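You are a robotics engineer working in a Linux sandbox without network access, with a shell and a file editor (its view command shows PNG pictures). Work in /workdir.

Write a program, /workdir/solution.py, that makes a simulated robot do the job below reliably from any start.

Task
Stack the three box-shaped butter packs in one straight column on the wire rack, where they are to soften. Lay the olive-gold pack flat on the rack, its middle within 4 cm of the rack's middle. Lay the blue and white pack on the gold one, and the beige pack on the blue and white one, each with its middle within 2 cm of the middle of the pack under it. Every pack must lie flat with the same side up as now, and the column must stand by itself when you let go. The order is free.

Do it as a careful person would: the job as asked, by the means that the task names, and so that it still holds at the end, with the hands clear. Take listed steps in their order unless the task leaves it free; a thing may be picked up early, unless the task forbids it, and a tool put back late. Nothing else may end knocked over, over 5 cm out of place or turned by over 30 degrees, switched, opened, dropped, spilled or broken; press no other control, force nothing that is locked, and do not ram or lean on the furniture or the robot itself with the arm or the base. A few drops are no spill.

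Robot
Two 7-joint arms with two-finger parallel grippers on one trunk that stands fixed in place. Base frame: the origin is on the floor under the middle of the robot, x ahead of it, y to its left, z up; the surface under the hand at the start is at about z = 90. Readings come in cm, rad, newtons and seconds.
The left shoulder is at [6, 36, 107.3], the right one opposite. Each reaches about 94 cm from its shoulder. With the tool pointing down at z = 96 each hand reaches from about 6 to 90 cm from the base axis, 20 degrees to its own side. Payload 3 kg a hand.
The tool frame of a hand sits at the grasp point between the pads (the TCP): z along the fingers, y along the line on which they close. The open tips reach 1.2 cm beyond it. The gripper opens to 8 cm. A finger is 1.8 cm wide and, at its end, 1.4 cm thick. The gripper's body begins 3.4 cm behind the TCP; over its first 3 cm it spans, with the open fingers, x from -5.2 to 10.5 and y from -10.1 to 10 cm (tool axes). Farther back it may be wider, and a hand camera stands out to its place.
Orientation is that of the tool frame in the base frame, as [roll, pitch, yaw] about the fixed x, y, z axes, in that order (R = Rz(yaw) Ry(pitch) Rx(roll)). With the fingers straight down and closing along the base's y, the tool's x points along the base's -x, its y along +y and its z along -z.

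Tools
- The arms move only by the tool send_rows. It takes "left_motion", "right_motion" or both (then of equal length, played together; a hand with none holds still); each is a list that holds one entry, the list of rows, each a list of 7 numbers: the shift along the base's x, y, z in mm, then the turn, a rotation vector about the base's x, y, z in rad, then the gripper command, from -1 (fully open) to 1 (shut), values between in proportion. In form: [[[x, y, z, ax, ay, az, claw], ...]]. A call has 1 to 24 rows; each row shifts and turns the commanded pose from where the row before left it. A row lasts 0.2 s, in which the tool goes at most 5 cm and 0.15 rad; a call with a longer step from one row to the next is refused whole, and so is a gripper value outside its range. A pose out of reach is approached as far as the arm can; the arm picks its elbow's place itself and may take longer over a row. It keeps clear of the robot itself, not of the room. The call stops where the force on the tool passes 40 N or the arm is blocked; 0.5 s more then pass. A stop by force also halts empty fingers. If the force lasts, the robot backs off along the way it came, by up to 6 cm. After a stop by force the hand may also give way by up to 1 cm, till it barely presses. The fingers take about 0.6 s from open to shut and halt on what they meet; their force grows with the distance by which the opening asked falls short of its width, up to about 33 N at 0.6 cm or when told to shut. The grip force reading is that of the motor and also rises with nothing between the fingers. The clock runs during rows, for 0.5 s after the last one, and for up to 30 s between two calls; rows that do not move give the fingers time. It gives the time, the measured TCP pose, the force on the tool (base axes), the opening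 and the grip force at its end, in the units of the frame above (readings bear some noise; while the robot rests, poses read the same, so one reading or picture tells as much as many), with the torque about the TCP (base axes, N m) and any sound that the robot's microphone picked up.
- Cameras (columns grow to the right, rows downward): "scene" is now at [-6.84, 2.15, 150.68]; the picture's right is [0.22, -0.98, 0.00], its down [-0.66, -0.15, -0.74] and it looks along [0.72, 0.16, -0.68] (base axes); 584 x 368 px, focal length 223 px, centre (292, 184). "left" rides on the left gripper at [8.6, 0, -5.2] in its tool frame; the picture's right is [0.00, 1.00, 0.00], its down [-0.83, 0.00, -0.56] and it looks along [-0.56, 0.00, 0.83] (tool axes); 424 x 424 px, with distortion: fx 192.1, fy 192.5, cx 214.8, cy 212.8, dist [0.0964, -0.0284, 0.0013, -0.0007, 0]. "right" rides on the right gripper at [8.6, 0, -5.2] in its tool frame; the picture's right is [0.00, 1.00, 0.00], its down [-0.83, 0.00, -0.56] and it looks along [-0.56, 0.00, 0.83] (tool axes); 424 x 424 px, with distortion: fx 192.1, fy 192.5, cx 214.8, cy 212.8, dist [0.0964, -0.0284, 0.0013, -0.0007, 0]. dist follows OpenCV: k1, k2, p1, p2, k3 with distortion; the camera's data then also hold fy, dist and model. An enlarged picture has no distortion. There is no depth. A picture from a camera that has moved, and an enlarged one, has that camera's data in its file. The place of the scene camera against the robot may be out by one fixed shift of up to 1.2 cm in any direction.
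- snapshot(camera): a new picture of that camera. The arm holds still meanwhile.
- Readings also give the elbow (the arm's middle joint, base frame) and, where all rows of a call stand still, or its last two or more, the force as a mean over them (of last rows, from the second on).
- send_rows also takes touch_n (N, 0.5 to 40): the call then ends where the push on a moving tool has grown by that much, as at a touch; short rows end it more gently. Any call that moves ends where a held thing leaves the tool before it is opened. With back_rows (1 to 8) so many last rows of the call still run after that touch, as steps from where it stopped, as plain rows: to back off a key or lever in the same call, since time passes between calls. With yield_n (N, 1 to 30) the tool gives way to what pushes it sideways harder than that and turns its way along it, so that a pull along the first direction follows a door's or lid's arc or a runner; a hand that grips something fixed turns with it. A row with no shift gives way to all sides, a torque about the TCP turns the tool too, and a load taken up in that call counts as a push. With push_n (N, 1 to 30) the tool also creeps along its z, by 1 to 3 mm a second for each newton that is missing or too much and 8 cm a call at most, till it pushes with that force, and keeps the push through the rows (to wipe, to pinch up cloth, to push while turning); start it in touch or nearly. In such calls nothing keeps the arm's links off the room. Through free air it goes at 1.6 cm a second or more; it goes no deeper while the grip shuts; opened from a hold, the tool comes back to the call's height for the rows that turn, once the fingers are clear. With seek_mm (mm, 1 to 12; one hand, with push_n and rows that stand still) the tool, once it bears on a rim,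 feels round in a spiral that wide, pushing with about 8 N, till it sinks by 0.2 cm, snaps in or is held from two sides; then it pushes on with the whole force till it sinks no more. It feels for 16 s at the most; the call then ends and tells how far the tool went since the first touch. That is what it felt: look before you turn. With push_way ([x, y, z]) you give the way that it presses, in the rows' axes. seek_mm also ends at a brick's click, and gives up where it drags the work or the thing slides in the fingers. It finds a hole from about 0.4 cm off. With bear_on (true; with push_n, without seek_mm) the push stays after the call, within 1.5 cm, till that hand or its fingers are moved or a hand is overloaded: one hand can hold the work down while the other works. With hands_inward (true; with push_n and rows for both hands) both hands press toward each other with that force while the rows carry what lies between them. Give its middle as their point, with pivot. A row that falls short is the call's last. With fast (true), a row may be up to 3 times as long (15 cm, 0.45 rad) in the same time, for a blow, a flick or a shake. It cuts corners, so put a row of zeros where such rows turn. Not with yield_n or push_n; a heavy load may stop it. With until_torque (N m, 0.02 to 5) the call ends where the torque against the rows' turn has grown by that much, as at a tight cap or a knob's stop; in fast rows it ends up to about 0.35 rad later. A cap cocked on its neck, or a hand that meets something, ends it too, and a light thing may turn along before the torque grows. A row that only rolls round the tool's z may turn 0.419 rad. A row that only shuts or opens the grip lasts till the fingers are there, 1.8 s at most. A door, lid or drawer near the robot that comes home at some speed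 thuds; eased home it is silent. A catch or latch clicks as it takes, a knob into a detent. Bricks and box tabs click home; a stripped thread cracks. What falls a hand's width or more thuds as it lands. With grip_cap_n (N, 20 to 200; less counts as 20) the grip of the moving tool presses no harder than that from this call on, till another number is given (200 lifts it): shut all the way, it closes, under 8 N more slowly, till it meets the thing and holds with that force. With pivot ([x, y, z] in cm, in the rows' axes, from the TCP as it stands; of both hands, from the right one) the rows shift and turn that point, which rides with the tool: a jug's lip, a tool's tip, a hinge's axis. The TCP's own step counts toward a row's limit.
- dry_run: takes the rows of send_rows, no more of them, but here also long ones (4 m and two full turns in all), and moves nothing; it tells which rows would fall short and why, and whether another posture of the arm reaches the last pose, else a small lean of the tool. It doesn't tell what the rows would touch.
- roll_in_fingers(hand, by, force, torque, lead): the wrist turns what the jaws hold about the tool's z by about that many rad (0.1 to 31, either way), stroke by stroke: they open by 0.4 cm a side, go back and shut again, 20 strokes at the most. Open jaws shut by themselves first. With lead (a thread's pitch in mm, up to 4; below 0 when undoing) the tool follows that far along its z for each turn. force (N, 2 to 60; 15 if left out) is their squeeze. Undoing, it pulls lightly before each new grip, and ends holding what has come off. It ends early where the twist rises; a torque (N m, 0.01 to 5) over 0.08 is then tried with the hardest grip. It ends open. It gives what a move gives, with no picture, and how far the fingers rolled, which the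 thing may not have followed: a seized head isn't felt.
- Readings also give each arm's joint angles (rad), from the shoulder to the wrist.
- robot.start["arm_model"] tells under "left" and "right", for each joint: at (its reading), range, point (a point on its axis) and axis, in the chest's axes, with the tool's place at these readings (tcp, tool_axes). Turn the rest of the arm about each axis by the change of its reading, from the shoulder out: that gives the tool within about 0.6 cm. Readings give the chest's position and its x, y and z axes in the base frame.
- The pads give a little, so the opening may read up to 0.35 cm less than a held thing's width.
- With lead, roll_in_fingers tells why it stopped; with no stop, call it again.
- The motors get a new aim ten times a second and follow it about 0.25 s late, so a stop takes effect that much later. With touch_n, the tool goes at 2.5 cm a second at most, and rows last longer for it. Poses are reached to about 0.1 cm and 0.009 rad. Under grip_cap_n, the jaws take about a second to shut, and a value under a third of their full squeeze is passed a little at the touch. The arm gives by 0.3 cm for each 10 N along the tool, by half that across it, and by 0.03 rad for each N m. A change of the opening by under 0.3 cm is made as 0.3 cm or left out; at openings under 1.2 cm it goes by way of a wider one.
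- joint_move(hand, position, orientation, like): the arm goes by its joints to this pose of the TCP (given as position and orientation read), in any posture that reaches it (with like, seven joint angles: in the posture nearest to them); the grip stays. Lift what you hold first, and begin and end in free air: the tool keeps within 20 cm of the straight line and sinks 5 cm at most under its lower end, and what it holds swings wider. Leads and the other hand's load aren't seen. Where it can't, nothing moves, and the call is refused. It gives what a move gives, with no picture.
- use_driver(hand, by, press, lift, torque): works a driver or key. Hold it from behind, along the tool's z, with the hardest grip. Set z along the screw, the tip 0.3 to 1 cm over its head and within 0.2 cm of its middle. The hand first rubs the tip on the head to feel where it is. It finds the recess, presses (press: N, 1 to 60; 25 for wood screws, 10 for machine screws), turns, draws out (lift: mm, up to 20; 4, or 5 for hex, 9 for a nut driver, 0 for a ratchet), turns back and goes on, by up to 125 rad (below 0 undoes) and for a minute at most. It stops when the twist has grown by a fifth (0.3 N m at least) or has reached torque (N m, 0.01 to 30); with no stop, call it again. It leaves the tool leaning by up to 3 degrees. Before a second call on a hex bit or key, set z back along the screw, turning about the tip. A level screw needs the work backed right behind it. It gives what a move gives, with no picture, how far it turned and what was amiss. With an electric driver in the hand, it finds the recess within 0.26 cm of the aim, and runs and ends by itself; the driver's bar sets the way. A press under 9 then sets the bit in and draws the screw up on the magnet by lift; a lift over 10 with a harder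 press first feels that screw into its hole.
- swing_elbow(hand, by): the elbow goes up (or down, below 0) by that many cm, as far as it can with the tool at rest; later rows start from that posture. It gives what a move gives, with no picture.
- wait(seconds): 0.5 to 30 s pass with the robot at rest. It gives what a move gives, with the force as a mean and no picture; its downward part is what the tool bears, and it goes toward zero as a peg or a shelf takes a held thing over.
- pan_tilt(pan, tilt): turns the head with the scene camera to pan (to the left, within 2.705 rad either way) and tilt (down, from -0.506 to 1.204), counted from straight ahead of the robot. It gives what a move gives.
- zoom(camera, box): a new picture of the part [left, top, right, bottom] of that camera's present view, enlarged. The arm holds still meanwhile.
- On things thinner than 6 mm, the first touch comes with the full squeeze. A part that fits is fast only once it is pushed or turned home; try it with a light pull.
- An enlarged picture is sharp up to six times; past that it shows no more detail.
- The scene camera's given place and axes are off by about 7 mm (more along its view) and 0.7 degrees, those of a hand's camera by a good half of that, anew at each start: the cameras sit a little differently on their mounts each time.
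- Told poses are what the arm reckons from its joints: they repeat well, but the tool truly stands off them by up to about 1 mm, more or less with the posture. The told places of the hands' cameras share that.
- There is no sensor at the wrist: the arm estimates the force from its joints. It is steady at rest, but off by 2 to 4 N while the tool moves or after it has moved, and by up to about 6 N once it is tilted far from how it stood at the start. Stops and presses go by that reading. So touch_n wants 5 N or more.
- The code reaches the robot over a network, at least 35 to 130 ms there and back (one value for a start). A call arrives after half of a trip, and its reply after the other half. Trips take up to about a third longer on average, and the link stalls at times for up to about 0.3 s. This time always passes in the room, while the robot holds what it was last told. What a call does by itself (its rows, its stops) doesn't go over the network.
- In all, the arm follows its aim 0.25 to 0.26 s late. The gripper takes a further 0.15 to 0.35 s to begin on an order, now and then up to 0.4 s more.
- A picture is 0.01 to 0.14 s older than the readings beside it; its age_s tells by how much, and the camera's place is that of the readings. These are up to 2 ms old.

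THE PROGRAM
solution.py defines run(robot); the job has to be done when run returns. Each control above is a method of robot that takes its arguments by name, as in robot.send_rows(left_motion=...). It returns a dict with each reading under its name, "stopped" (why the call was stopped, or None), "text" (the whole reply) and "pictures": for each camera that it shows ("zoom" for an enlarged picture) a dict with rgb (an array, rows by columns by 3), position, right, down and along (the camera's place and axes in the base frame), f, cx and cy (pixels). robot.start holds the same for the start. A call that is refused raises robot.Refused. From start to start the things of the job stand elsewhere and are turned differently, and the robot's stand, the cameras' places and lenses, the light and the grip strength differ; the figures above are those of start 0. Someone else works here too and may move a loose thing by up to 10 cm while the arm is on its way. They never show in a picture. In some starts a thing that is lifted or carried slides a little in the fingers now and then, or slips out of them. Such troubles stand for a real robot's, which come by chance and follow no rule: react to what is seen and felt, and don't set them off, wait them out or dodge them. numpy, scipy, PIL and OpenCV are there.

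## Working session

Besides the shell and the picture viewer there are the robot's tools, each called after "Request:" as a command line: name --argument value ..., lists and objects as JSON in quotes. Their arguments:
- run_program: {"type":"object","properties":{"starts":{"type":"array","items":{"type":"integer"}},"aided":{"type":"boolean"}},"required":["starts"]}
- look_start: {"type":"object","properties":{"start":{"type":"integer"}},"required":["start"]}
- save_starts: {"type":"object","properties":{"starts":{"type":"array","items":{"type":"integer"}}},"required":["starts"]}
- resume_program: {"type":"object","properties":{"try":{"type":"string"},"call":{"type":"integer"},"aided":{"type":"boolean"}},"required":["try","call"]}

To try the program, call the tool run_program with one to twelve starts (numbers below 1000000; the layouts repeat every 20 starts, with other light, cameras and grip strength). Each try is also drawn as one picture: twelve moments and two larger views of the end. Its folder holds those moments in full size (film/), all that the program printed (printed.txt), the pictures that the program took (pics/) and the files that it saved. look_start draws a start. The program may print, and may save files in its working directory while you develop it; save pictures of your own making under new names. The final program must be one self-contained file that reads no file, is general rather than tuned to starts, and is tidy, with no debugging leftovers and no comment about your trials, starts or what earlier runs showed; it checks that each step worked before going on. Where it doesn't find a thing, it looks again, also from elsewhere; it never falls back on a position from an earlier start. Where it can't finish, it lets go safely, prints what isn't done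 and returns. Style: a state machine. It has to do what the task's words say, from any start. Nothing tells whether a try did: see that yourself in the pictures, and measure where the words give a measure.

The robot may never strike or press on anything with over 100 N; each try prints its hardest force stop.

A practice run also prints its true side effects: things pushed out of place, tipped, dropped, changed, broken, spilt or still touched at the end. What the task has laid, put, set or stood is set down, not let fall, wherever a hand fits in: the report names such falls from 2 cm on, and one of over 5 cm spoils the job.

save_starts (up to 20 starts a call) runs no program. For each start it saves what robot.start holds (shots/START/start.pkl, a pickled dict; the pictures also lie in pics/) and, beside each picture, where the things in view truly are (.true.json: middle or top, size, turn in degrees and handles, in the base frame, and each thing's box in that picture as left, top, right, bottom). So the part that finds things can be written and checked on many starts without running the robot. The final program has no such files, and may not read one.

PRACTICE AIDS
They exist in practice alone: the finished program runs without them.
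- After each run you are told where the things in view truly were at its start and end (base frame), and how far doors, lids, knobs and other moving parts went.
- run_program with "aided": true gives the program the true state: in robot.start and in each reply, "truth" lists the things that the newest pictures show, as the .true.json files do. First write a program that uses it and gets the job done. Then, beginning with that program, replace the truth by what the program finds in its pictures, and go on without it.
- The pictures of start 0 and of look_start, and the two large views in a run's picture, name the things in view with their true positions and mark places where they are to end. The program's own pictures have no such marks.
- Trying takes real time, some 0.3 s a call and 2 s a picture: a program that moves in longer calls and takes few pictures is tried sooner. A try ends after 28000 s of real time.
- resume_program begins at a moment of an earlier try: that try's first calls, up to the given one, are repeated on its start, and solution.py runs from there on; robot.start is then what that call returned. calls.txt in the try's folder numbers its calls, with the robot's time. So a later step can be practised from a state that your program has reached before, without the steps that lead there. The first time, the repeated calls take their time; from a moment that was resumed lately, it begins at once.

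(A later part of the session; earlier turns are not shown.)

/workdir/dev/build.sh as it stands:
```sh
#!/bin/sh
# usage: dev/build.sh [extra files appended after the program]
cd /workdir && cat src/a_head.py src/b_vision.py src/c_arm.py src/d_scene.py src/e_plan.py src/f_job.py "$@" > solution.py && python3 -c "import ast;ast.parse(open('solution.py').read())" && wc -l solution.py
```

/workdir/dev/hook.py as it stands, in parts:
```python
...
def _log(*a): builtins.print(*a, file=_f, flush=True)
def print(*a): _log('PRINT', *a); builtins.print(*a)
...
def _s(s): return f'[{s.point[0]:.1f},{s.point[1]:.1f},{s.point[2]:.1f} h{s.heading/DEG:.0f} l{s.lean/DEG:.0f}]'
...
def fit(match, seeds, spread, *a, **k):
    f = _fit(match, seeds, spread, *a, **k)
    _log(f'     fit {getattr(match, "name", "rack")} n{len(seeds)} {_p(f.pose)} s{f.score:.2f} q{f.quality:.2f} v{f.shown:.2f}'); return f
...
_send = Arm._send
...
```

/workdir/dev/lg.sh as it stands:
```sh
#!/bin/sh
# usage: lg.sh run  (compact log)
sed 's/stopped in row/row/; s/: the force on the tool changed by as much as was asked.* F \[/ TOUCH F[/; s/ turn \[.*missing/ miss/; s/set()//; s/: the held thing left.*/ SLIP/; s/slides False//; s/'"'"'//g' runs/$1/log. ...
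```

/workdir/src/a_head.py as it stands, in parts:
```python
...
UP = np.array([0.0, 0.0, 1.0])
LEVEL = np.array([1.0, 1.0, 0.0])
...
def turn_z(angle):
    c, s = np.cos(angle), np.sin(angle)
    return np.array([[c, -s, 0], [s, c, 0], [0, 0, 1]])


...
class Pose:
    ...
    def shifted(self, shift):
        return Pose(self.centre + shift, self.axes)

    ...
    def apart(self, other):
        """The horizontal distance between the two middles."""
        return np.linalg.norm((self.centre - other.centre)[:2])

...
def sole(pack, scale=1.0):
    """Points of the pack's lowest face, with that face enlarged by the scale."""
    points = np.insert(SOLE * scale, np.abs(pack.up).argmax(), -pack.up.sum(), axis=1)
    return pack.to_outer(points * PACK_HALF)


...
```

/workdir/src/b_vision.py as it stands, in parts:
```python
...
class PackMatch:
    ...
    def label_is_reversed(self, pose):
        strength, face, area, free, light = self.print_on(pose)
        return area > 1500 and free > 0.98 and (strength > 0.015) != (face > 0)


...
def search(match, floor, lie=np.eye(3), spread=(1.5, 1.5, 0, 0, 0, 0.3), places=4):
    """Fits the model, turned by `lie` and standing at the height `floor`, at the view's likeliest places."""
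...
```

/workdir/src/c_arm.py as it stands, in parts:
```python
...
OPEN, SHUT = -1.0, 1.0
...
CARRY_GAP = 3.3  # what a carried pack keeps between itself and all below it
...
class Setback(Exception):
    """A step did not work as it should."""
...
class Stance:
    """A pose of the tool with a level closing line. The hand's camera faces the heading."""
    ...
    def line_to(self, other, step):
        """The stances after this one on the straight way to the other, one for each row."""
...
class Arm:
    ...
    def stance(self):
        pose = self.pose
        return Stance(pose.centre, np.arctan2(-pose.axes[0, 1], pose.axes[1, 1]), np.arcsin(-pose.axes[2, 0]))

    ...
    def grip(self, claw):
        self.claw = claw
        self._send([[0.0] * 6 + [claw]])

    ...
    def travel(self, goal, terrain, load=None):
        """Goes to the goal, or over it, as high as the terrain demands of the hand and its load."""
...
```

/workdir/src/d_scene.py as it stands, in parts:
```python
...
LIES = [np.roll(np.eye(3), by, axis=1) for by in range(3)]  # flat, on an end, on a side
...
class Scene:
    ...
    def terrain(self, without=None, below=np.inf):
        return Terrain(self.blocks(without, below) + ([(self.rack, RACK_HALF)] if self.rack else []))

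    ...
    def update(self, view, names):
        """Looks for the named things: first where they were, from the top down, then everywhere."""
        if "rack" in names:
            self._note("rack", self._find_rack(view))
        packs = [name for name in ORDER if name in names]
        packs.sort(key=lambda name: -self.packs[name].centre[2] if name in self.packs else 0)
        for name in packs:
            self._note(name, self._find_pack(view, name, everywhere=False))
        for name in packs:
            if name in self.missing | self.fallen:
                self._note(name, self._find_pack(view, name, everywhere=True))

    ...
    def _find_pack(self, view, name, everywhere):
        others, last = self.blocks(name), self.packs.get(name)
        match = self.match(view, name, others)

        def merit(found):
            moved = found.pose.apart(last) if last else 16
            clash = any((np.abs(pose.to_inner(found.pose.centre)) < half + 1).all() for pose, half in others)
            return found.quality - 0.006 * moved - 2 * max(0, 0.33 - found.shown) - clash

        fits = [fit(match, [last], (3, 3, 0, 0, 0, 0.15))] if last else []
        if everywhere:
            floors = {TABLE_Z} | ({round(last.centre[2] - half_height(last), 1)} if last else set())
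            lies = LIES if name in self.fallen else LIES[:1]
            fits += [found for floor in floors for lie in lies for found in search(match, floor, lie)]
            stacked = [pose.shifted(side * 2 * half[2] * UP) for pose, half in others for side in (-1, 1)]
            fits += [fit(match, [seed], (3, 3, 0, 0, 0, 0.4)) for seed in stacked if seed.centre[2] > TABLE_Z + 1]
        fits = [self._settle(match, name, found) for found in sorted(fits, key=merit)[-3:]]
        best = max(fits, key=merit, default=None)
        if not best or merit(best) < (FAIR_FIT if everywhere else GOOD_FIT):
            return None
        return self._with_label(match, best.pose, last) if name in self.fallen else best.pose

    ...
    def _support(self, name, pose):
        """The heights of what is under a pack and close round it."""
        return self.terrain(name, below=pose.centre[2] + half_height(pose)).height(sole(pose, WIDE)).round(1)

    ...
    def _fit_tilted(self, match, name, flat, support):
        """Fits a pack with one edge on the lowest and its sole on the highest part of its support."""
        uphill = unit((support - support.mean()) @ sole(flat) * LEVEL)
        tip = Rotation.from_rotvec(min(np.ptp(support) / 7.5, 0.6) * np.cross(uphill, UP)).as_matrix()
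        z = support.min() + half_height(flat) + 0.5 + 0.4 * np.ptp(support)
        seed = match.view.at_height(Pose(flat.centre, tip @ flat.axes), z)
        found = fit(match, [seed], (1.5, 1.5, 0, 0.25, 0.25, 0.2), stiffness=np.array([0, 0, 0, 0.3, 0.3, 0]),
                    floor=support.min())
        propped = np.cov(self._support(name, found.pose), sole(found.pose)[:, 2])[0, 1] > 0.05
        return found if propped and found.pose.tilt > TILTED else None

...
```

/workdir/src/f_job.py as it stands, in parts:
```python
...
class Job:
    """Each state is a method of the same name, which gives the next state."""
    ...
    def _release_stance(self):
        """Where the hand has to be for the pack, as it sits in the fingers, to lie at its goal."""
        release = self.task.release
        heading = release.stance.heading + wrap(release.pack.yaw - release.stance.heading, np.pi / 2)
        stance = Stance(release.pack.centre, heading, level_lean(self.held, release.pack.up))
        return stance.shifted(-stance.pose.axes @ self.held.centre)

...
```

```bash
cd /workdir && sed -i 's/return area > 1500 and/return area > 400 and/' src/b_vision.py && cat > dev/inj_tumble.py <<'E'

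# ---- fault injection (not part of the final program)
_carry = Job.carry
_done = set()
NAMES = __NAMES__
def _inj(self):
    t, arm = self.task, self.arm
    seed = int(self.robot.start['pictures']['scene']['rgb'].sum())
    rng = np.random.default_rng(seed + len(_done))
    if t.name not in _done and t.name in NAMES(seed) and (t.onto or t.name == 'gold'):
        _done.add(t.name)
        rel = self._release_stance().shifted(CARRY_GAP * UP)
        line = arm.stance.line_to(rel, 0.2)
        out = np.array([(s.pose @ self.held).apart(t.release.pack) for s in line])
        d = rng.uniform(4.5, 7.5) if t.name == 'beige' else rng.uniform(11, 17)
        s = line[int(np.argmin(np.abs(out - d)))]
        if t.name != 'beige':
            s = Stance(s.point * LEVEL + rng.uniform(101, 104) * UP, s.heading, s.lean)
        arm.travel(s, self.scene.terrain(t.name), self.held)
        if arm.holds_pack and t.name != 'beige':
            kind = rng.integers(2)
            v = turn_z(s.heading)[:, 0] * rng.choice([-1, 1]) * 0.95 if kind else turn_z(s.heading)[:, 1] * (rng.uniform(0.95, 1.25) + s.lean)
            arm._send([[0, 0, 0, *(v / 12), SHUT]] * 12)
            arm.grip(OPEN)
            arm._send([[0, 0, 30, 0, 0, 0, OPEN]] * 2 + [[0, 0, 0, *(-v / 12), OPEN]] * 12)
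        elif arm.holds_pack:
            arm.grip(OPEN)
        _log('INJECT', t.name, round(d, 1), _s(self.arm.stance))
        raise Setback('injected drop')
    return _carry(self)
Job.carry = _inj
E
sed "s/__NAMES__/lambda seed: (('gold','beige'),('blue',),('blue','beige'))[seed%3]/" dev/inj_tumble.py > dev/inj_now.py; dev/build.sh dev/hook.py dev/inj_now.py
cat > dev/tl.sh <<'E'
#!/bin/sh
# compact log from the first injection on
dev/lg.sh $1 | awk '/INJECT/{f=1} f' | grep -v "fit \|pic \|send.*None F" | sed 's/, ([^(]*90.9\][^)]*)//; s/ rack (.*) miss/ miss/' | awk '/truth/{if($0==last)next; last=$0} {print}' | cut -c1-170
E
chmod +x dev/tl.sh
```

```text
1337 solution.py
```

Request:
run_program --starts '[110,112,103,104]' --aided true

```text
start 110: the program ran to its end; ended at 141 s after 75 calls; force stops 0; side effects: none; picture: runs/018_start110/film.png
truly, at the start (base frame, cm): butter pack middle [51.0, -10.0, 92.0], turned -90.0 degrees; cooling rack top [67.5, 13.6, 91.8], turned 169.0 degrees; butter pack middle [64.0, -10.0, 92.0], turned -90.0 degrees; butter pack middle [77.0, -10.0, 92.0], turned -90.0 degrees; cooling rack middle [67.5, 13.6, 90.9], turned 169.0 degrees; clear cake box middle [55.2, 41.2, 91.8], turned -60.0 degrees; cake box lid middle [69.1, 49.2, 94.3], turned to 162.0 degrees (shut 0.0, open 162.0); pumpkin cake middle [82.3, 45.3, 92.5]
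truly, at the end (base frame, cm): butter pack middle [67.6, 14.2, 93.8], turned -111.0 degrees; cooling rack top [67.5, 13.6, 91.8], turned 169.0 degrees; butter pack middle [67.6, 14.2, 97.8], turned -111.0 degrees; butter pack middle [67.5, 14.2, 101.8], turned -111.0 degrees; clear cake box middle [55.2, 41.2, 91.8], turned -60.0 degrees; cake box lid middle [69.1, 49.2, 94.3], turned to 162.0 degrees (shut 0.0, open 162.0); cooling rack middle [67.5, 13.6, 90.9], turned 169.0 degrees; pumpkin cake middle [82.3, 45.3, 92.5]; paper square middle [83.3, 47.0, 90.1], its own corners [[78.4, 55.8, 90.0], [74.0, 43.9, 90.0], [88.7, 37.8, 90.0], [89.0, 51.7, 90.5]], 100% lying open
truly, parts that move: cake box lid turns from 0 (shut) to 162 (open) degrees: 162 at the start, 162 to 162 on the way, 162 at the end
grasp: the gold pack is not squarely between the fingers
The gold pack is set down at x = 67.4, y = 13.7.
carry: injected drop
The blue pack is set down at x = 67.7, y = 14.5.
The beige pack is set down at x = 67.6, y = 14.4.
The column stands on the rack.

start 112: the program ran to its end; ended at 131 s after 67 calls; force stops 0; side effects: none; picture: runs/018_start112/film.png
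truly, at the start (base frame, cm): butter pack middle [51.0, -10.0, 92.0], turned -90.0 degrees; cooling rack top [70.9, 15.5, 91.8], turned -7.0 degrees; butter pack middle [64.0, -10.0, 92.0], turned -90.0 degrees; butter pack middle [77.0, -10.0, 92.0], turned -90.0 degrees; cooling rack middle [70.9, 15.5, 90.9], turned -7.0 degrees; clear cake box middle [55.2, 41.2, 91.8], turned -60.0 degrees; cake box lid middle [69.1, 49.2, 94.3], turned to 162.0 degrees (shut 0.0, open 162.0); pumpkin cake middle [82.3, 45.3, 92.5]
truly, at the end (base frame, cm): butter pack middle [70.3, 16.1, 93.8], turned -110.0 degrees; butter pack middle [70.3, 16.1, 97.8], turned -109.0 degrees; butter pack middle [70.3, 16.6, 101.8], turned -110.0 degrees; clear cake box middle [55.2, 41.2, 91.8], turned -60.0 degrees; cake box lid middle [69.1, 49.2, 94.3], turned to 162.0 degrees (shut 0.0, open 162.0); cooling rack middle [70.9, 15.5, 90.9], turned -7.0 degrees; pumpkin cake middle [82.3, 45.3, 92.5]; paper square middle [83.3, 47.0, 90.1], its own corners [[78.4, 55.8, 90.0], [74.0, 43.9, 90.0], [88.7, 37.8, 90.0], [89.0, 51.7, 90.5]], 100% lying open
truly, parts that move: cake box lid turns from 0 (shut) to 162 (open) degrees: 162 at the start, 162 to 162 on the way, 162 at the end
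The gold pack is set down at x = 70.4, y = 16.5.
carry: injected drop
The blue pack is set down at x = 70.1, y = 15.5.
The beige pack is set down at x = 70.2, y = 16.4.
The column stands on the rack.

start 103: the program ran to its end; ended at 265 s after 116 calls; force stops 0; side effects: none; picture: runs/018_start103/film.png
truly, at the start (base frame, cm): butter pack middle [46.0, -10.0, 92.0], turned -90.0 degrees; cooling rack top [63.6, 11.0, 91.8], turned 5.0 degrees; butter pack middle [59.0, -10.0, 92.0], turned -90.0 degrees; butter pack middle [72.0, -10.0, 92.0], turned -90.0 degrees; cooling rack middle [63.6, 11.0, 90.9], turned 5.0 degrees; clear cake box middle [50.2, 41.2, 91.8], turned -60.0 degrees
truly, at the end (base frame, cm): butter pack middle [62.5, 11.2, 93.8], turned -90.0 degrees; butter pack middle [62.5, 11.2, 97.8], turned -90.0 degrees; butter pack middle [62.6, 11.2, 101.8], turned -90.0 degrees; clear cake box middle [50.2, 41.2, 91.8], turned -60.0 degrees; cake box lid middle [64.0, 49.2, 94.3], turned to 162.0 degrees (shut 0.0, open 162.0); pumpkin cake middle [77.3, 45.3, 92.5]; cooling rack middle [63.6, 11.0, 90.9], turned 5.0 degrees; paper square middle [78.2, 47.1, 90.1], its own corners [[73.4, 55.8, 90.0], [69.0, 43.9, 90.0], [83.7, 37.8, 90.0], [84.0, 51.8, 90.5]], 100% lying open
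truly, parts that move: cake box lid turns from 0 (shut) to 162 (open) degrees: 162 at the start, 162 to 162 on the way, 162 at the end
carry: injected drop
plan: the measurements do not settle
plan: the measurements do not settle
The gold pack is set down at x = 62.5, y = 10.8.
The blue pack is set down at x = 62.5, y = 10.8.
carry: injected drop
The beige pack is set down at x = 62.6, y = 11.5.
The column stands on the rack.

start 104: the program ran to its end; ended at 131 s after 63 calls; force stops 0; side effects: none; picture: runs/018_start104/film.png
truly, at the start (base frame, cm): butter pack middle [51.0, -10.0, 92.0], turned -90.0 degrees; cooling rack top [74.4, 15.5, 91.8], turned -174.0 degrees; butter pack middle [64.0, -10.0, 92.0], turned -90.0 degrees; butter pack middle [77.0, -10.0, 92.0], turned -90.0 degrees; cooling rack middle [74.4, 15.5, 90.9], turned -174.0 degrees; clear cake box middle [55.2, 41.2, 91.8], turned -60.0 degrees; cake box lid middle [69.0, 49.2, 94.3], turned to 162.0 degrees (shut 0.0, open 162.0)
truly, at the end (base frame, cm): butter pack middle [73.7, 15.1, 93.8], turned -120.0 degrees; butter pack middle [73.6, 15.1, 97.8], turned -119.0 degrees; butter pack middle [73.6, 14.8, 101.8], turned -118.0 degrees; clear cake box middle [55.2, 41.2, 91.8], turned -60.0 degrees; cake box lid middle [69.0, 49.2, 94.3], turned to 162.0 degrees (shut 0.0, open 162.0); cooling rack middle [74.4, 15.5, 90.9], turned -175.0 degrees; pumpkin cake middle [82.3, 45.3, 92.5]; paper square middle [83.2, 47.1, 90.1], its own corners [[78.4, 55.8, 90.0], [74.0, 43.9, 90.0], [88.7, 37.8, 90.0], [89.0, 51.8, 90.5]], 100% lying open
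truly, parts that move: cake box lid turns from 0 (shut) to 162 (open) degrees: 162 at the start, 162 to 162 on the way, 162 at the end
The gold pack is set down at x = 73.7, y = 15.3.
carry: injected drop
The blue pack is set down at x = 73.6, y = 15.1.
The beige pack is set down at x = 74.0, y = 15.3.
The column stands on the rack.
```

```bash
cd /workdir && grep -A1 -h "INJECT" runs/018_*/log.txt | grep INJECT; for s in 110 112 104; do grep -B1 INJECT runs/018_start$s/log.txt | head -1 | cut -c1-130; done; dev/lg.sh 018_start103 | awk '/INJECT/{f=1} f' | grep -v "pic " | awk '/truth/{if($0==last)next; last=$0} {print}' | sed 's/blue: .*miss/miss/' | grep -v "fit \(blue\|beige\|rack\)\|n20" | head -48 | cut -c1-130; echo; dev/lg.sh 018_start110 | grep -B8 "not squarely" | cut -c1-170
```

```text
INJECT gold 13.8 [55.0,-0.7,109.1 h91 l-0]
INJECT beige 4.8 [64.0,6.9,105.4 h92 l0]
INJECT blue 14.1 [65.3,4.0,109.4 h-102 l-0]
INJECT blue 15.5 [65.2,-0.7,105.7 h-99 l-61]
INJECT blue 13.5 [67.1,4.2,108.3 h-100 l0]
      truth [([67.6, 14.3, 93.8], -111.0, 0), ([65.9, 2.6, 93.8], -103.0, 0), ([77.0, -10.0, 92.0], -90.0, 0), ([67.5, 13.6, 90.9]
      truth [([70.3, 16.1, 93.8], -110.0, 0), ([70.0, 2.9, 93.8], -98.0, 0), ([77.0, -10.0, 92.0], -90.0, 0), ([70.9, 15.5, 90.9],
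      truth [([73.7, 15.1, 93.8], -120.0, 0), ([67.4, 3.1, 93.8], -102.0, 0), ([77.0, -10.0, 92.0], -90.0, 0), ([74.4, 15.5, 90.9]
INJECT gold 13.8 [55.0,-0.7,109.1 h91 l-0]
PRINT carry: injected drop
  43.6 RECOVER
      truth [([58.3, 0.1, 94.9], -89.0, 13), ([59.0, -10.0, 92.0], -90.0, 0), ([72.0, -10.0, 92.0], -90.0, 0), ([63.6, 11.0, 90.9]
  45.7 SURVEY
     fit gold n1 (59.1,0.3,93.8 y101 t0) s0.79 q0.82 v0.95
     fit gold n1 (61.0,0.5,92.0 y101 t0) s0.77 q0.82 v0.89
     fit gold n1 (56.6,0.3,96.0 y101 t0) s0.77 q0.80 v1.00
     fit gold n1 (57.4,-0.1,93.5 y96 t23) s0.74 q0.77 v1.00
     fit gold n1 (58.1,0.1,94.7 y95 t11) s0.84 q0.86 v1.00
    print gold [0.19, 1.0, 883.071, 1.0, 4.314]
     fit gold n1 (59.1,0.3,93.8 y101 t0) s0.79 q0.82 v0.95
     fit gold n13 (59.7,0.2,93.1 y-80 t0 UP+y) s0.69 q0.73 v0.93
     fit gold n1 (56.6,0.2,96.0 y101 t0) s0.77 q0.80 v1.00
     fit gold n1 (66.1,-9.2,96.0 y82 t0) s0.48 q0.50 v0.94
     fit gold n1 (61.0,0.4,92.0 y101 t0) s0.77 q0.82 v0.90
     fit gold n1 (56.6,0.3,96.0 y101 t0) s0.77 q0.80 v1.00
     fit gold n1 (57.4,-0.1,93.5 y96 t23) s0.74 q0.77 v1.00
     fit gold n1 (58.1,0.1,94.7 y95 t11) s0.84 q0.86 v1.00
     fit gold n1 (61.0,0.4,92.0 y101 t0) s0.77 q0.82 v0.90
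     fit gold n1 (56.6,0.3,96.0 y101 t0) s0.77 q0.80 v1.00
     fit gold n1 (57.4,-0.1,93.5 y96 t24) s0.74 q0.77 v1.00
     fit gold n1 (58.2,0.1,94.7 y95 t11) s0.84 q0.86 v1.00
     fit gold n1 (61.0,0.4,92.0 y101 t0) s0.77 q0.82 v0.90
     fit gold n1 (56.6,0.3,96.0 y101 t0) s0.77 q0.80 v1.00
     fit gold n1 (57.4,-0.1,93.5 y95 t23) s0.74 q0.77 v1.00
     fit gold n1 (58.1,0.1,94.7 y95 t11) s0.84 q0.86 v1.00
    print gold [0.19, 1.0, 882.99, 1.0, 4.314]
    {gold: (59.1,0.3,93.8 y101 t0), miss 
  49.5 PLAN
    gold left [59.1,0.3,94.1 h-79 l0] -> [62.5,10.8,94.1 h-90 l0] onto None  cost 0.75
  49.5 APPROACH
     fit gold n1 (58.3,0.4,93.8 y97 t0) s0.63 q0.67 v1.00
     fit gold n1 (58.5,-0.6,92.0 y91 t0) s0.61 q0.65 v0.88
     fit gold n1 (58.5,1.1,96.0 y91 t0) s0.53 q0.57 v1.00
     fit gold n1 (58.4,-0.9,93.2 y94 t14) s0.62 q0.70 v0.86
     fit gold n1 (58.2,-0.3,94.6 y92 t10) s0.70 q0.75 v1.00
     fit gold n1 (58.3,0.4,93.8 y97 t0) s0.63 q0.67 v1.00
     fit gold n18 (58.5,-4.2,93.1 y-77 t0 UP+y) s0.49 q0.53 v1.00
     fit gold n18 (58.5,1.1,94.9 y98 t0 UP+y) s0.57 q0.61 v1.00
     fit gold n1 (57.9,-0.4,96.0 y87 t0) s0.52 q0.56 v0.97
     fit gold n1 (73.0,-10.0,96.0 y126 t0) s0.47 q0.32 v0.20
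     fit gold n1 (58.6,-0.2,92.0 y98 t0) s0.60 q0.65 v0.97
     fit gold n1 (58.3,-0.8,93.6 y89 t16) s0.70 q0.81 v1.00
     fit gold n1 (58.5,-0.6,92.0 y91 t0) s0.61 q0.65 v0.88
     fit gold n1 (58.5,1.1,96.0 y91 t0) s0.53 q0.57 v1.00
     fit gold n1 (58.4,-0.9,93.2 y94 t14) s0.62 q0.70 v0.86
     fit gold n1 (58.2,-0.3,94.6 y92 t10) s0.70 q0.75 v1.00

   pic 5
     fit gold n1 (50.7,-10.4,92.0 y90 t0) s0.81 q0.83 v1.00
    {gold: (50.7,-10.4,92.0 y90 t0), blue: (64.3,-9.8,92.0 y89 t0), beige: (77.1,-9.7,92.0 y89 t0)} rack (67.2,13.7,90.9 y169 t0) miss 
  19.7 GRASP
    send [50.7,-10.5,92.3 h-90 l-0] {touch_n: 8} None F [0.0, -0.3, -0.1] op 7.99
      truth [([50.6, -20.0, 92.0], -90.0, 0), ([64.0, -10.0, 92.0], -90.0, 0), ([77.0, -10.0, 92.0], -90.0, 0), ([67.5, 13.6, 90.9], 169.0, 0)]
   pic 6
     fit gold n1 (51.2,-16.9,93.8 y90 t0) s0.42 q0.50 v0.29
PRINT grasp: the gold pack is not squarely between the fingers
```

```bash
cd /workdir && cat > dev/ed.py <<'E'
def sub(path, old, new, n=1):
    s=open(path).read(); assert s.count(old)==n, (path, old, s.count(old)); open(path,'w').write(s.replace(old,new))
A,B,C,D,P,J=['/workdir/src/%s.py'%f for f in('a_head','b_vision','c_arm','d_scene','e_plan','f_job')]
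E
python3 - <<'E'
exec(open('dev/ed.py').read())
sub(D,'''        propped = np.cov(self._support(name, found.pose), sole(found.pose)[:, 2])[0, 1] > 0.05
''','''        under = np.maximum(self._support(name, found.pose), support.min())
        propped = np.cov(under, sole(found.pose)[:, 2])[0, 1] > 0.05
''')
sub(D,"everywhere=False))","everywhere=name in self.fallen))")
sub(D,"if name in self.missing | self.fallen:","if name in self.missing - self.fallen:")
sub(D,'''            lies = LIES if name in self.fallen else LIES[:1]
''','')
sub(D,'''        fits = [fit(match, [last], (3, 3, 0, 0, 0, 0.15))] if last else []
''','''        lies = LIES if name in self.fallen else LIES[:1]
        fits = [fit(match, [last], (3, 3, 0, 0, 0, 0.15))] if last else []
''')
sub(D,"sorted(fits, key=merit)[-3:]]","sorted(fits, key=merit)[-1 - 2 * len(lies):]]")
I='dev/inj_tumble.py'
sub(I,"rng.uniform(101, 104) * UP, s.heading, s.lean)","rng.uniform(103, 104) * UP, s.heading, 0.0)")
sub(I,"rng.choice([-1, 1]) * 0.95 if kind else turn_z(s.heading)[:, 1] * (rng.uniform(0.95, 1.25) + s.lean)","np.sign(np.sin(s.heading)) * -1.4 if kind else turn_z(s.heading)[:, 1] * rng.uniform(1.4, 1.7)")
sub(I,"rng.uniform(4.5, 7.5)","rng.uniform(5.8, 7.5)")
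E
sed "s/__NAMES__/lambda seed: (('gold','beige'),('blue','beige'),('gold','blue'))[seed%3]/" dev/inj_tumble.py > dev/inj_now.py; dev/build.sh dev/hook.py dev/inj_now.py
```

```text
1338 solution.py
```

Request:
run_program --starts '[110,112,103,104]' --aided true

```text
start 110: the program ran to its end; ended at 230 s after 121 calls; force stops 0; side effects: butter pack tipped; butter pack is still touched; butter pack doesn't lie flat; pressed on bench with the arm or base; picture: runs/019_start110/film.png
truly, at the start (base frame, cm): butter pack middle [51.0, -10.0, 92.0], turned -90.0 degrees; cooling rack top [67.5, 13.6, 91.8], turned 169.0 degrees; butter pack middle [64.0, -10.0, 92.0], turned -90.0 degrees; butter pack middle [77.0, -10.0, 92.0], turned -90.0 degrees; cooling rack middle [67.5, 13.6, 90.9], turned 169.0 degrees; clear cake box middle [55.2, 41.2, 91.8], turned -60.0 degrees; cake box lid middle [69.1, 49.2, 94.3], turned to 162.0 degrees (shut 0.0, open 162.0); pumpkin cake middle [82.3, 45.3, 92.5]
truly, at the end (base frame, cm): butter pack middle [67.3, 14.2, 93.8], turned -100.0 degrees; cooling rack top [67.5, 13.6, 91.8], turned 169.0 degrees; butter pack middle [67.3, 14.3, 97.8], turned -101.0 degrees; butter pack middle [62.8, -9.3, 103.7], turned 56.0 degrees; clear cake box middle [55.2, 41.2, 91.8], turned -60.0 degrees; cooling rack middle [67.5, 13.6, 90.9], turned 169.0 degrees; cake box lid middle [69.1, 49.2, 94.3], turned to 162.0 degrees (shut 0.0, open 162.0); pumpkin cake middle [82.3, 45.3, 92.5]; crumpled rag middle [103.4, 1.1, 91.6], its own corners [[107.7, 10.3, 90.1], [100.1, 1.5, 90.1], [97.6, -7.6, 90.1], [113.0, -1.8, 90.2]], 38% lying open; paper square middle [83.3, 47.0, 90.1], its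 own corners [[78.4, 55.8, 90.0], [74.0, 43.9, 90.0], [88.7, 37.8, 90.0], [89.0, 51.7, 90.5]], 100% lying open
truly, parts that move: cake box lid turns from 0 (shut) to 162 (open) degrees: 162 at the start, 162 to 162 on the way, 162 at the end
The gold pack is set down at x = 67.2, y = 13.7.
carry: injected drop
grasp: the blue pack is not squarely between the fingers
The blue pack is set down at x = 67.2, y = 13.8.
carry: injected drop
The beige pack is set down at x = 62.0, y = -9.9.
carry: stopped in row 22 (right hand): the arm was blocked (hand on something outside); the commanded pose is now the measured one
carry: row 1 steps farther than a row can; nothing moved
carry: row 1 steps farther than a row can; nothing moved
carry: row 1 steps farther than a row can; nothing moved
carry: row 1 steps farther than a row can; nothing moved
carry: row 1 steps farther than a row can; nothing moved
carry: row 1 steps farther than a row can; nothing moved
carry: row 1 steps farther than a row can; nothing moved
carry: row 1 steps farther than a row can; nothing moved
carry: row 1 steps farther than a row can; nothing moved
carry: row 1 steps farther than a row can; nothing moved
carry: row 1 steps farther than a row can; nothing moved
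carry: row 1 steps farther than a row can; nothing moved
carry: row 1 steps farther than a row can; nothing moved
carry: row 1 steps farther than a row can; nothing moved
carry: row 1 steps farther than a row can; nothing moved
carry: row 1 steps farther than a row can; nothing moved
carry: row 1 steps farther than a row can; nothing moved
carry: row 1 steps farther than a row can; nothing moved
carry: row 1 steps farther than a row can; nothing moved
carry: row 1 steps farther than a row can; nothing moved
carry: row 1 steps farther than a row can; nothing moved
carry: row 1 steps farther than a row can; nothing moved
The hands could not be drawn clear: row 1 steps farther than a row can; nothing moved
Not done, still to be stacked: beige.

start 112: the program ran to its end; ended at 352 s after 175 calls; force stops 0; side effects: none; picture: runs/019_start112/film.png
truly, at the start (base frame, cm): butter pack middle [51.0, -10.0, 92.0], turned -90.0 degrees; cooling rack top [70.9, 15.5, 91.8], turned -7.0 degrees; butter pack middle [64.0, -10.0, 92.0], turned -90.0 degrees; butter pack middle [77.0, -10.0, 92.0], turned -90.0 degrees; cooling rack middle [70.9, 15.5, 90.9], turned -7.0 degrees; clear cake box middle [55.2, 41.2, 91.8], turned -60.0 degrees; cake box lid middle [69.1, 49.2, 94.3], turned to 162.0 degrees (shut 0.0, open 162.0); pumpkin cake middle [82.3, 45.3, 92.5]
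truly, at the end (base frame, cm): butter pack middle [70.3, 16.0, 93.8], turned -110.0 degrees; butter pack middle [70.5, 16.2, 97.8], turned -111.0 degrees; butter pack middle [64.7, -5.5, 92.0], turned -120.0 degrees; cooling rack middle [70.9, 15.5, 90.9], turned -7.0 degrees; crumpled rag middle [103.4, 1.1, 91.6], its own corners [[107.7, 10.3, 90.1], [100.1, 1.5, 90.1], [97.6, -7.6, 90.1], [113.0, -1.8, 90.2]], 38% lying open
truly, parts that move: cake box lid turns from 0 (shut) to 162 (open) degrees: 162 at the start, 162 to 162 on the way, 162 at the end
The gold pack is set down at x = 70.4, y = 16.5.
carry: injected drop
The blue pack is set down at x = 70.6, y = 16.7.
carry: injected drop
The beige pack is set down at x = 65.0, y = -5.0.
The beige pack is set down at x = 64.0, y = -9.0.
The beige pack is set down at x = 64.9, y = -5.0.
plan: the measurements do not settle
The beige pack is set down at x = 64.9, y = -5.0.
survey: the left arm fell short
survey: the left arm fell short
survey: the left arm fell short
survey: the left arm fell short
survey: the left arm fell short
survey: the left arm fell short
survey: the left arm fell short
survey: the left arm fell short
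survey: the left arm fell short
survey: the left arm fell short
survey: the left arm fell short
survey: the left arm fell short
survey: the left arm fell short
survey: the left arm fell short
survey: the left arm fell short
survey: the left arm fell short
survey: the left arm fell short
survey: the left arm fell short
survey: the left arm fell short
survey: the left arm fell short
survey: the left arm fell short
survey: the left arm fell short
survey: the left arm fell short
The hands could not be drawn clear: the left arm fell short
Not done, still to be stacked: beige.

start 103: the program ran to its end; ended at 282 s after 185 calls; force stops 0; side effects: none; picture: runs/019_start103/film.png
truly, at the start (base frame, cm): butter pack middle [46.0, -10.0, 92.0], turned -90.0 degrees; cooling rack top [63.6, 11.0, 91.8], turned 5.0 degrees; butter pack middle [59.0, -10.0, 92.0], turned -90.0 degrees; butter pack middle [72.0, -10.0, 92.0], turned -90.0 degrees; cooling rack middle [63.6, 11.0, 90.9], turned 5.0 degrees; clear cake box middle [50.2, 41.2, 91.8], turned -60.0 degrees
truly, at the end (base frame, cm): butter pack middle [61.6, 6.2, 93.8], turned 60.0 degrees; cooling rack top [63.6, 11.0, 91.8], turned 5.0 degrees; butter pack middle [59.0, -10.1, 92.0], turned -90.0 degrees; butter pack middle [72.0, -10.0, 92.0], turned -90.0 degrees; clear cake box middle [50.2, 41.2, 91.8], turned -60.0 degrees; cake box lid middle [64.0, 49.2, 94.3], turned to 162.0 degrees (shut 0.0, open 162.0); pumpkin cake middle [77.3, 45.3, 92.5]; cooling rack middle [63.6, 11.0, 90.9], turned 5.0 degrees; paper square middle [78.2, 47.1, 90.1], its own corners [[73.4, 55.8, 90.0], [69.0, 43.9, 90.0], [83.7, 37.8, 90.0], [84.0, 51.8, 90.5]], 100% lying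 open
truly, parts that move: cake box lid turns from 0 (shut) to 162 (open) degrees: 162 at the start, 162 to 162 on the way, 162 at the end
carry: injected drop
set_down: the gold pack did not meet its support at the right height
set_down: the gold pack did not meet its support at the right height
set_down: the gold pack did not meet its support at the right height
set_down: the gold pack did not meet its support at the right height
set_down: the gold pack did not meet its support at the right height
set_down: the gold pack did not meet its support at the right height
set_down: the gold pack did not meet its support at the right height
set_down: the gold pack did not meet its support at the right height
set_down: the gold pack did not meet its support at the right height
set_down: the gold pack did not meet its support at the right height
set_down: the gold pack did not meet its support at the right height
set_down: the gold pack did not meet its support at the right height
set_down: the gold pack did not meet its support at the right height
set_down: the gold pack did not meet its support at the right height
set_down: the gold pack did not meet its support at the right height
set_down: the gold pack did not meet its support at the right height
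set_down: the gold pack did not meet its support at the right height
set_down: the gold pack did not meet its support at the right height
set_down: the gold pack did not meet its support at the right height
set_down: the gold pack did not meet its support at the right height
set_down: the gold pack did not meet its support at the right height
set_down: the gold pack did not meet its support at the right height
set_down: the gold pack did not meet its support at the right height
set_down: the gold pack did not meet its support at the right height
set_down: the gold pack did not meet its support at the right height
Not done, still to be stacked: gold, blue, beige.

start 104: the program ran to its end; ended at 304 s after 131 calls; force stops 0; side effects: none; picture: runs/019_start104/film.png
truly, at the start (base frame, cm): butter pack middle [51.0, -10.0, 92.0], turned -90.0 degrees; cooling rack top [74.4, 15.5, 91.8], turned -174.0 degrees; butter pack middle [64.0, -10.0, 92.0], turned -90.0 degrees; butter pack middle [77.0, -10.0, 92.0], turned -90.0 degrees; cooling rack middle [74.4, 15.5, 90.9], turned -174.0 degrees; clear cake box middle [55.2, 41.2, 91.8], turned -60.0 degrees; cake box lid middle [69.0, 49.2, 94.3], turned to 162.0 degrees (shut 0.0, open 162.0)
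truly, at the end (base frame, cm): butter pack middle [73.6, 15.1, 93.8], turned -120.0 degrees; butter pack middle [73.6, 15.3, 97.8], turned -120.0 degrees; butter pack middle [73.1, 15.0, 101.8], turned 62.0 degrees; clear cake box middle [55.2, 41.2, 91.8], turned -60.0 degrees; cake box lid middle [69.0, 49.2, 94.3], turned to 162.0 degrees (shut 0.0, open 162.0); cooling rack middle [74.4, 15.5, 90.9], turned -174.0 degrees; pumpkin cake middle [82.3, 45.3, 92.5]; paper square middle [83.2, 47.1, 90.1], its own corners [[78.4, 55.8, 90.0], [74.0, 43.9, 90.0], [88.7, 37.8, 90.0], [89.0, 51.8, 90.5]], 100% lying open
truly, parts that move: cake box lid turns from 0 (shut) to 162 (open) degrees: 162 at the start, 162 to 162 on the way, 162 at the end
carry: stopped in row 4 (left hand): the held thing left the tool; the commanded pose is now the measured one
carry: stopped in row 6 (left hand): the held thing left the tool; the commanded pose is now the measured one
The gold pack is set down at x = 73.6, y = 15.2.
carry: stopped in row 7 (left hand): the held thing left the tool; the commanded pose is now the measured one
The blue pack is set down at x = 73.5, y = 15.3.
carry: injected drop
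The beige pack is set down at x = 50.9, y = -10.1.
grasp: the fingers met something on their way round the beige pack
The beige pack is set down at x = 51.1, y = -10.1.
The beige pack is set down at x = 73.2, y = 15.2.
The column stands on the rack.
```

```bash
cd /workdir && cat > dev/tl.sh <<'E'
#!/bin/sh
# compact log from the injection for a pack on: tl.sh run name index
dev/lg.sh $1 | awk "/INJECT $2/{f=1} f" | grep -v "fit \|pic \|send.*None F" | python3 -c "
import sys,re,ast
name='$2'; k=['gold','blue','beige'].index(name); last=None; out=[]
for l in sys.stdin:
    l=l.rstrip()
    if 'truth' in l:
        t=[x for x in ast.literal_eval(l.split('truth')[1]) if abs(x[0][2]-90.9)>.05]
        s='T'+str(t[k] if len(t)==3 else t).replace(' ','')
        if s==last: continue
        last=l=s
    elif l.strip().startswith('{'): l=re.search(name+r': \(.*?\)',l).group(0)+l.split('miss')[1]
    l=re.sub(r'^ *[0-9.]+ ([A-Z_]+)$',r'\n\1',l)
    out.append(l if l.startswith('\n') else l.strip()[:110])
print(' '.join(out))"
E
dev/tl.sh 019_start110 beige | head -22; echo; dev/tl.sh 019_start112 beige | grep -v "^PLAN *$" | head -60 | cut -c1-200; echo; dev/tl.sh 019_start103 gold | head -14
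```

```text
INJECT beige 7.2 [70.4,8.2,106.2 h80 l20] PRINT carry: injected drop 
RECOVER T([77.6,3.6,93.8],-113.0,180) 
SURVEY print beige [0.007, 1.0, 520.344, 1.0, 4.923] beige: (80.4,3.9,92.0 y-114 t0 UP-z) 
PLAN 
INSPECT print beige [0.008, -1.0, 1347.348, 1.0, 5.401] 
PLAN beige right [77.8,3.8,95.2 h64 l20] -> [62.0,-10.0,93.4 h60 l20] onto None  cost 1.21 
APPROACH print beige [0.008, -1.0, 3379.482, 1.0, 5.177] beige: (77.6,4.0,93.8 y-114 t0 UP-z) 
GRASP T([77.4,3.7,93.8],-113.0,180) held [ 0.53 -0.    1.33] -159.9 cam [ 0.16  0.   -0.23] goal (62.0,-10.0,92.0 y-120 t0 UP-z) 
CARRY T([61.9,-10.2,95.3],-120.0,180) 
ALIGN held [0.37 0.   1.48] -159.9 cam [ 0.16  0.   -0.23] goal (62.0,-10.0,92.0 y-120 t0 UP-z) 
SET_DOWN T([61.7,-10.4,94.7],-120.0,180) send [61.9,-10.1,93.4 h60 l20] {touch_n: 6} row 11 (right hand) TOUCH F[1.0, 0.5, -1.9] op 6.18 T([61.8,-10.3,92.0],-119.0,180) PRINT The beige pack is set down at x = 62.0, y = -9.9. T[] 
SURVEY print beige [0.004, -1.0, 831.165, 1.0, 4.81] beige: (62.2,-10.0,92.0 y-118 t0 UP-z) 
PLAN beige right [62.2,-10.0,92.3 h62 l0] -> [62.0,-10.0,92.3 h60 l0] onto None  cost 0.50 
APPROACH print beige [0.026, -1.0, 5331.648, 1.0, 5.429] beige: (61.8,-10.0,92.0 y61 t0) 
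GRASP T([61.6,-10.2,92.0],-119.0,180) held [ 0.09 -0.    0.34] -0.1 cam [ 0.34  0.   -0.5 ] goal (62.0,-10.0,92.0 y-120 t0 UP-z) 
CARRY send [62.4,-9.8,104.0 h59 l67] {} row 22 (right hand): the arm was blocked (hand on something outside); the co T([62.6,-9.4,103.8],57.0,67) PRINT carry: row 22 (right hand): the arm was blocked (hand on something outside); the commanded pose is now t 
RECOVER 
CARRY PRINT carry: row 1 steps farther than a row can; nothing moved 
RECOVER 
CARRY PRINT carry: row 1 steps farther than a row can; nothing moved 
RECOVER 
CARRY PRINT carry: row 1 steps farther than a row can; nothing moved 

INJECT beige 6.4 [71.5,10.8,106.1 h75 l20] PRINT carry: injected drop 
RECOVER T([75.3,9.0,94.9],-119.0,90) 
SURVEY print beige [0.067, -1.0, 644.16, 0.579, 4.302] beige: (77.8,10.3,93.1 y-119 t0 UP+y) 
PLAN beige left [76.2,7.5,94.4 h-119 l-45] -> [63.9,-4.4,98.2 h-30 l45] onto None  cost 4.09 
APPROACH print beige [0.036, 1.0, 32.265, 1.0, 4.742] beige: (75.4,9.8,94.9 y-119 t0 UP+y) 
PLAN beige left [73.8,7.0,96.2 h-119 l-45] -> [63.9,-4.3,98.2 h-30 l45] onto None  cost 3.45 
APPROACH print beige [0.024, -1.0, 404.327, 1.0, 5.365] beige: (75.5,9.9,94.9 y61 t0 UP-y) 
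GRASP T([75.1,9.1,94.9],-119.0,90) held [ 1.34 -0.    3.08] -80.4 cam [ 0.16 -0.   -0.24] goal (65.0,-5.0,95.0 y60 t0 UP-x) 
CARRY T([65.6,-3.7,99.6],-42.0,89) T([65.0,-5.0,99.2],-114.0,90) 
ALIGN held [ 1.18 -0.    2.65] -80.4 cam [ 0.16 -0.   -0.24] goal (65.0,-5.0,95.0 y60 t0 UP-x) 
SET_DOWN T([65.1,-4.9,98.0],-116.0,90) send [64.1,-4.5,97.2 h-30 l45] {touch_n: 6} row 13 (left hand) TOUCH F[0.0, -1.2, -3.6] op 3.99 T([65.1,-5.1,95.0],-156.0,90) PRINT The beige pack is set down at
SURVEY print beige [0.021, 1.0, 407.988, 1.0, 3.69] beige: (64.9,-4.0,95.0 y-120 t0 UP-x) 
PLAN beige right [64.8,-4.2,98.2 h60 l45] -> [64.0,-5.8,92.2 h90 l-45] onto None  cost 2.67 
APPROACH print beige [0.028, 1.0, 6107.017, 1.0, 3.825] beige: (64.6,-4.3,95.0 y-119 t0 UP-x) 
GRASP T([65.1,-5.0,95.0],3.0,90) T([64.4,-4.6,95.0],115.0,90) held [ 2.07 -0.    2.44] -45.0 cam [ 0.13  0.   -0.2 ] goal (64.0,-9.0,92.0 y-90 t0) 
CARRY T([64.0,-9.1,96.4],90.0,180) 
ALIGN held [1.87 0.   2.3 ] -45.0 cam [ 0.13  0.   -0.2 ] goal (64.0,-9.0,92.0 y-90 t0) 
SET_DOWN T([64.0,-9.2,94.8],90.0,180) send [64.0,-6.1,92.0 h90 l-45] {touch_n: 6} row 12 (right hand) TOUCH F[-1.4, -0.2, -1.1] op 6.19 T([64.0,-9.3,92.0],90.0,180) PRINT The beige pack is set down at
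SURVEY print beige [0.006, 1.0, 791.732, 1.0, 4.909] beige: (63.8,-8.2,92.0 y89 t0 UP-z) 
PLAN beige right [63.9,-5.0,92.2 h89 l-45] -> [65.0,-5.2,98.2 h90 l45] onto None  cost 2.98 
APPROACH print beige [0.007, -1.0, 5334.989, 1.0, 4.68] beige: (63.3,-9.0,92.0 y91 t0 UP-z) 
PLAN beige right [63.2,-5.8,92.2 h91 l-45] -> [65.0,-5.2,98.2 h90 l45] onto None  cost 2.19 
APPROACH print beige [0.007, -1.0, 5336.224, 1.0, 4.664] beige: (63.2,-9.1,92.0 y90 t0 UP-z) 
GRASP T([64.0,-9.3,92.0],90.0,180) T([63.3,-9.4,92.0],92.0,180) held [ 1.98 -0.    2.46] 135.2 cam [ 0.13  0.   -0.2 ] goal (65.0,-5.0,95.0 y90 t0 UP-x) 
CARRY T([65.2,-5.0,98.0],-170.0,90) 
ALIGN held [1.95 0.   2.89] 135.2 cam [ 0.13  0.   -0.2 ] goal (65.0,-5.0,95.0 y90 t0 UP-x) 
SET_DOWN T([65.1,-5.4,97.4],-171.0,90) send [64.9,-5.6,98.5 h90 l45] {touch_n: 6} row 10 (right hand) TOUCH F[-1.9, -1.1, -1.4] op 6.24 T([65.0,-5.3,95.1],-172.0,90) PRINT The beige pack is set down a
SURVEY print beige [0.042, 1.0, 16.279, 1.0, 4.083] beige: (64.8,-4.3,95.0 y87 t0 UP-x) 
PLAN beige left [64.9,-4.1,98.2 h-93 l45] -> [63.4,-7.8,92.2 h-120 l-45] onto None  cost 3.79 
APPROACH print beige [0.085, 1.0, 4455.729, 1.0, 4.035] beige: (65.1,-4.3,95.0 y102 t0 UP-x) 
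PLAN beige left [65.1,-4.1,98.2 h-78 l45] -> [63.4,-7.8,92.2 h-120 l-45] onto None  cost 2.31 
APPROACH print beige [0.078, 1.0, 4659.672, 1.0, 4.014] beige: (64.7,-4.2,95.0 y86 t0 UP-x) 
PLAN beige left [64.7,-4.0,98.2 h-94 l45] -> [63.4,-7.8,92.2 h-120 l-45] onto None  cost 3.28 
APPROACH print beige [0.078, 1.0, 4425.145, 1.0, 4.004] beige: (65.2,-4.3,95.0 y101 t0 UP-x) 
PLAN beige left [65.1,-4.1,98.2 h-79 l45] -> [63.4,-7.8,92.2 h-120 l-45] onto None  cost 2.31 
APPROACH print beige [0.081, 1.0, 4633.875, 1.0, 4.004] beige: (64.6,-4.2,95.0 y85 t0 UP-x) 
PLAN beige left [64.7,-4.0,98.2 h-95 l45] -> [63.4,-7.8,92.2 h-120 l-45] onto None  cost 3.28 
APPROACH print beige [0.081, 1.0, 4472.229, 1.0, 3.978] beige: (65.2,-4.3,95.0 y100 t0 UP-x) 
PLAN beige left [65.1,-4.1,98.2 h-80 l45] -> [63.4,-7.8,92.2 h-120 l-45] onto None  cost 2.31 
APPROACH print beige [0.084, 1.0, 4778.377, 1.0, 4.008] beige: (64.6,-4.0,95.0 y87 t0 UP-x) PRINT plan: the measurements do not settle 
RECOVER 
SURVEY print beige [0.037, 1.0, 24.316, 1.0, 4.053] beige: (64.9,-4.3,95.0 y86 t0 UP-x) 
PLAN beige left [64.9,-4.1,98.2 h-94 l45] -> [63.4,-7.8,92.2 h-120 l-45] onto None  cost 4.79 
APPROACH print beige [0.082, 1.0, 4512.609, 1.0, 3.972] beige: (65.1,-4.3,95.0 y100 t0 UP-x) 
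PLAN beige left [65.1,-4.1,98.2 h-80 l45] -> [63.4,-7.8,92.2 h-120 l-45] onto None  cost 2.30 
APPROACH print beige [0.081, 1.0, 4448.538, 1.0, 4.013] beige: (64.7,-4.4,95.0 y85 t0 UP-x) 
PLAN beige left [64.7,-4.2,98.2 h-95 l45] -> [63.4,-7.8,92.2 h-120 l-45] onto None  cost 4.28 
APPROACH print beige [0.081, 1.0, 4598.328, 1.0, 3.985] beige: (65.2,-4.2,95.0 y100 t0 UP-x) 
PLAN beige left [65.1,-4.0,98.2 h-80 l45] -> [63.4,-7.8,92.2 h-120 l-45] onto None  cost 2.30 
APPROACH print beige [0.081, 1.0, 4783.248, 1.0, 4.015] beige: (64.6,-4.0,95.0 y86 t0 UP-x) 
PLAN beige left [64.6,-3.8,98.2 h-94 l45] -> [63.4,-7.8,92.2 h-120 l-45] onto None  cost 4.28 
APPROACH print beige [0.082, 1.0, 4763.363, 1.0, 3.968] beige: (65.1,-3.9,95.0 y87 t0 UP-x) 
GRASP T([65.1,-5.3,95.0],-35.0,90) held [ 2.16 -0.    2.86] -44.9 cam [ 0.16 -0.   -0.24] goal (65.0,-5.0,92.0 y60 t0) 
CARRY T([65.0,-5.3,94.2],-120.0,3) 
ALIGN held [ 2.07 -0.    3.4 ] -44.9 cam [ 0.16 -0.   -0.24] goal (65.0,-5.0,92.0 y60 t0) 
SET_DOWN T([64.7,-5.5,93.8],-120.0,2) send [63.0,-8.4,93.7 h-120 l-45] {touch_n: 6} row 9 (left hand) TOUCH F[0.0, 0.7, -4.7] op 6.22 T([64.7,-5.5,92.1],-120.0,1) send [63.0,-8.4,93.6 h-120 l-45] {tou
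SURVEY PRINT survey: the left arm fell short 
RECOVER 
SURVEY PRINT survey: the left arm fell short 
RECOVER 

INJECT gold 13.8 [54.0,-0.1,109.7 h91 l-0] PRINT carry: injected drop 
RECOVER T([58.7,1.2,93.8],-73.0,0) 
SURVEY print gold [0.205, 1.0, 901.487, 1.0, 4.085] gold: (58.2,1.1,93.8 y106 t0) 
PLAN gold left [58.2,1.1,94.1 h-74 l0] -> [62.5,10.9,94.1 h-90 l0] onto None  cost 0.75 
APPROACH print gold [0.347, 1.0, 4190.861, 1.0, 3.75] gold: (58.9,0.4,92.0 y109 t0) 
PLAN gold left [58.9,0.4,93.4 h-71 l0] -> [62.5,10.9,94.1 h-90 l0] onto None  cost 0.30 
APPROACH print gold [0.371, 1.0, 4883.305, 1.0, 3.87] gold: (58.8,0.3,92.0 y107 t0) 
GRASP T([58.5,1.1,93.8],-73.0,0) held [-0.25 -0.    1.33] -0.0 cam [-0.45  0.    0.67] goal (62.5,10.9,93.8 y90 t0) 
CARRY T([62.4,12.0,98.9],-90.0,0) 
ALIGN held [-0.18 -0.    1.5 ] -0.0 cam [-0.45  0.    0.67] goal (62.5,10.9,93.8 y90 t0) 
SET_DOWN T([62.5,12.0,98.3],-90.0,0) T([62.6,12.0,94.5],-91.0,0) T([62.5,11.9,94.5],-90.0,0) PRINT set_down: the gold pack did not meet its support at the right height 
RECOVER 
CARRY T([62.1,8.1,99.0],-91.0,1) 
ALIGN held [-0.26 -0.    1.5 ] -0.0 cam [-0.45  0.    0.67] goal (62.0,7.0,93.8 y90 t0) 
```

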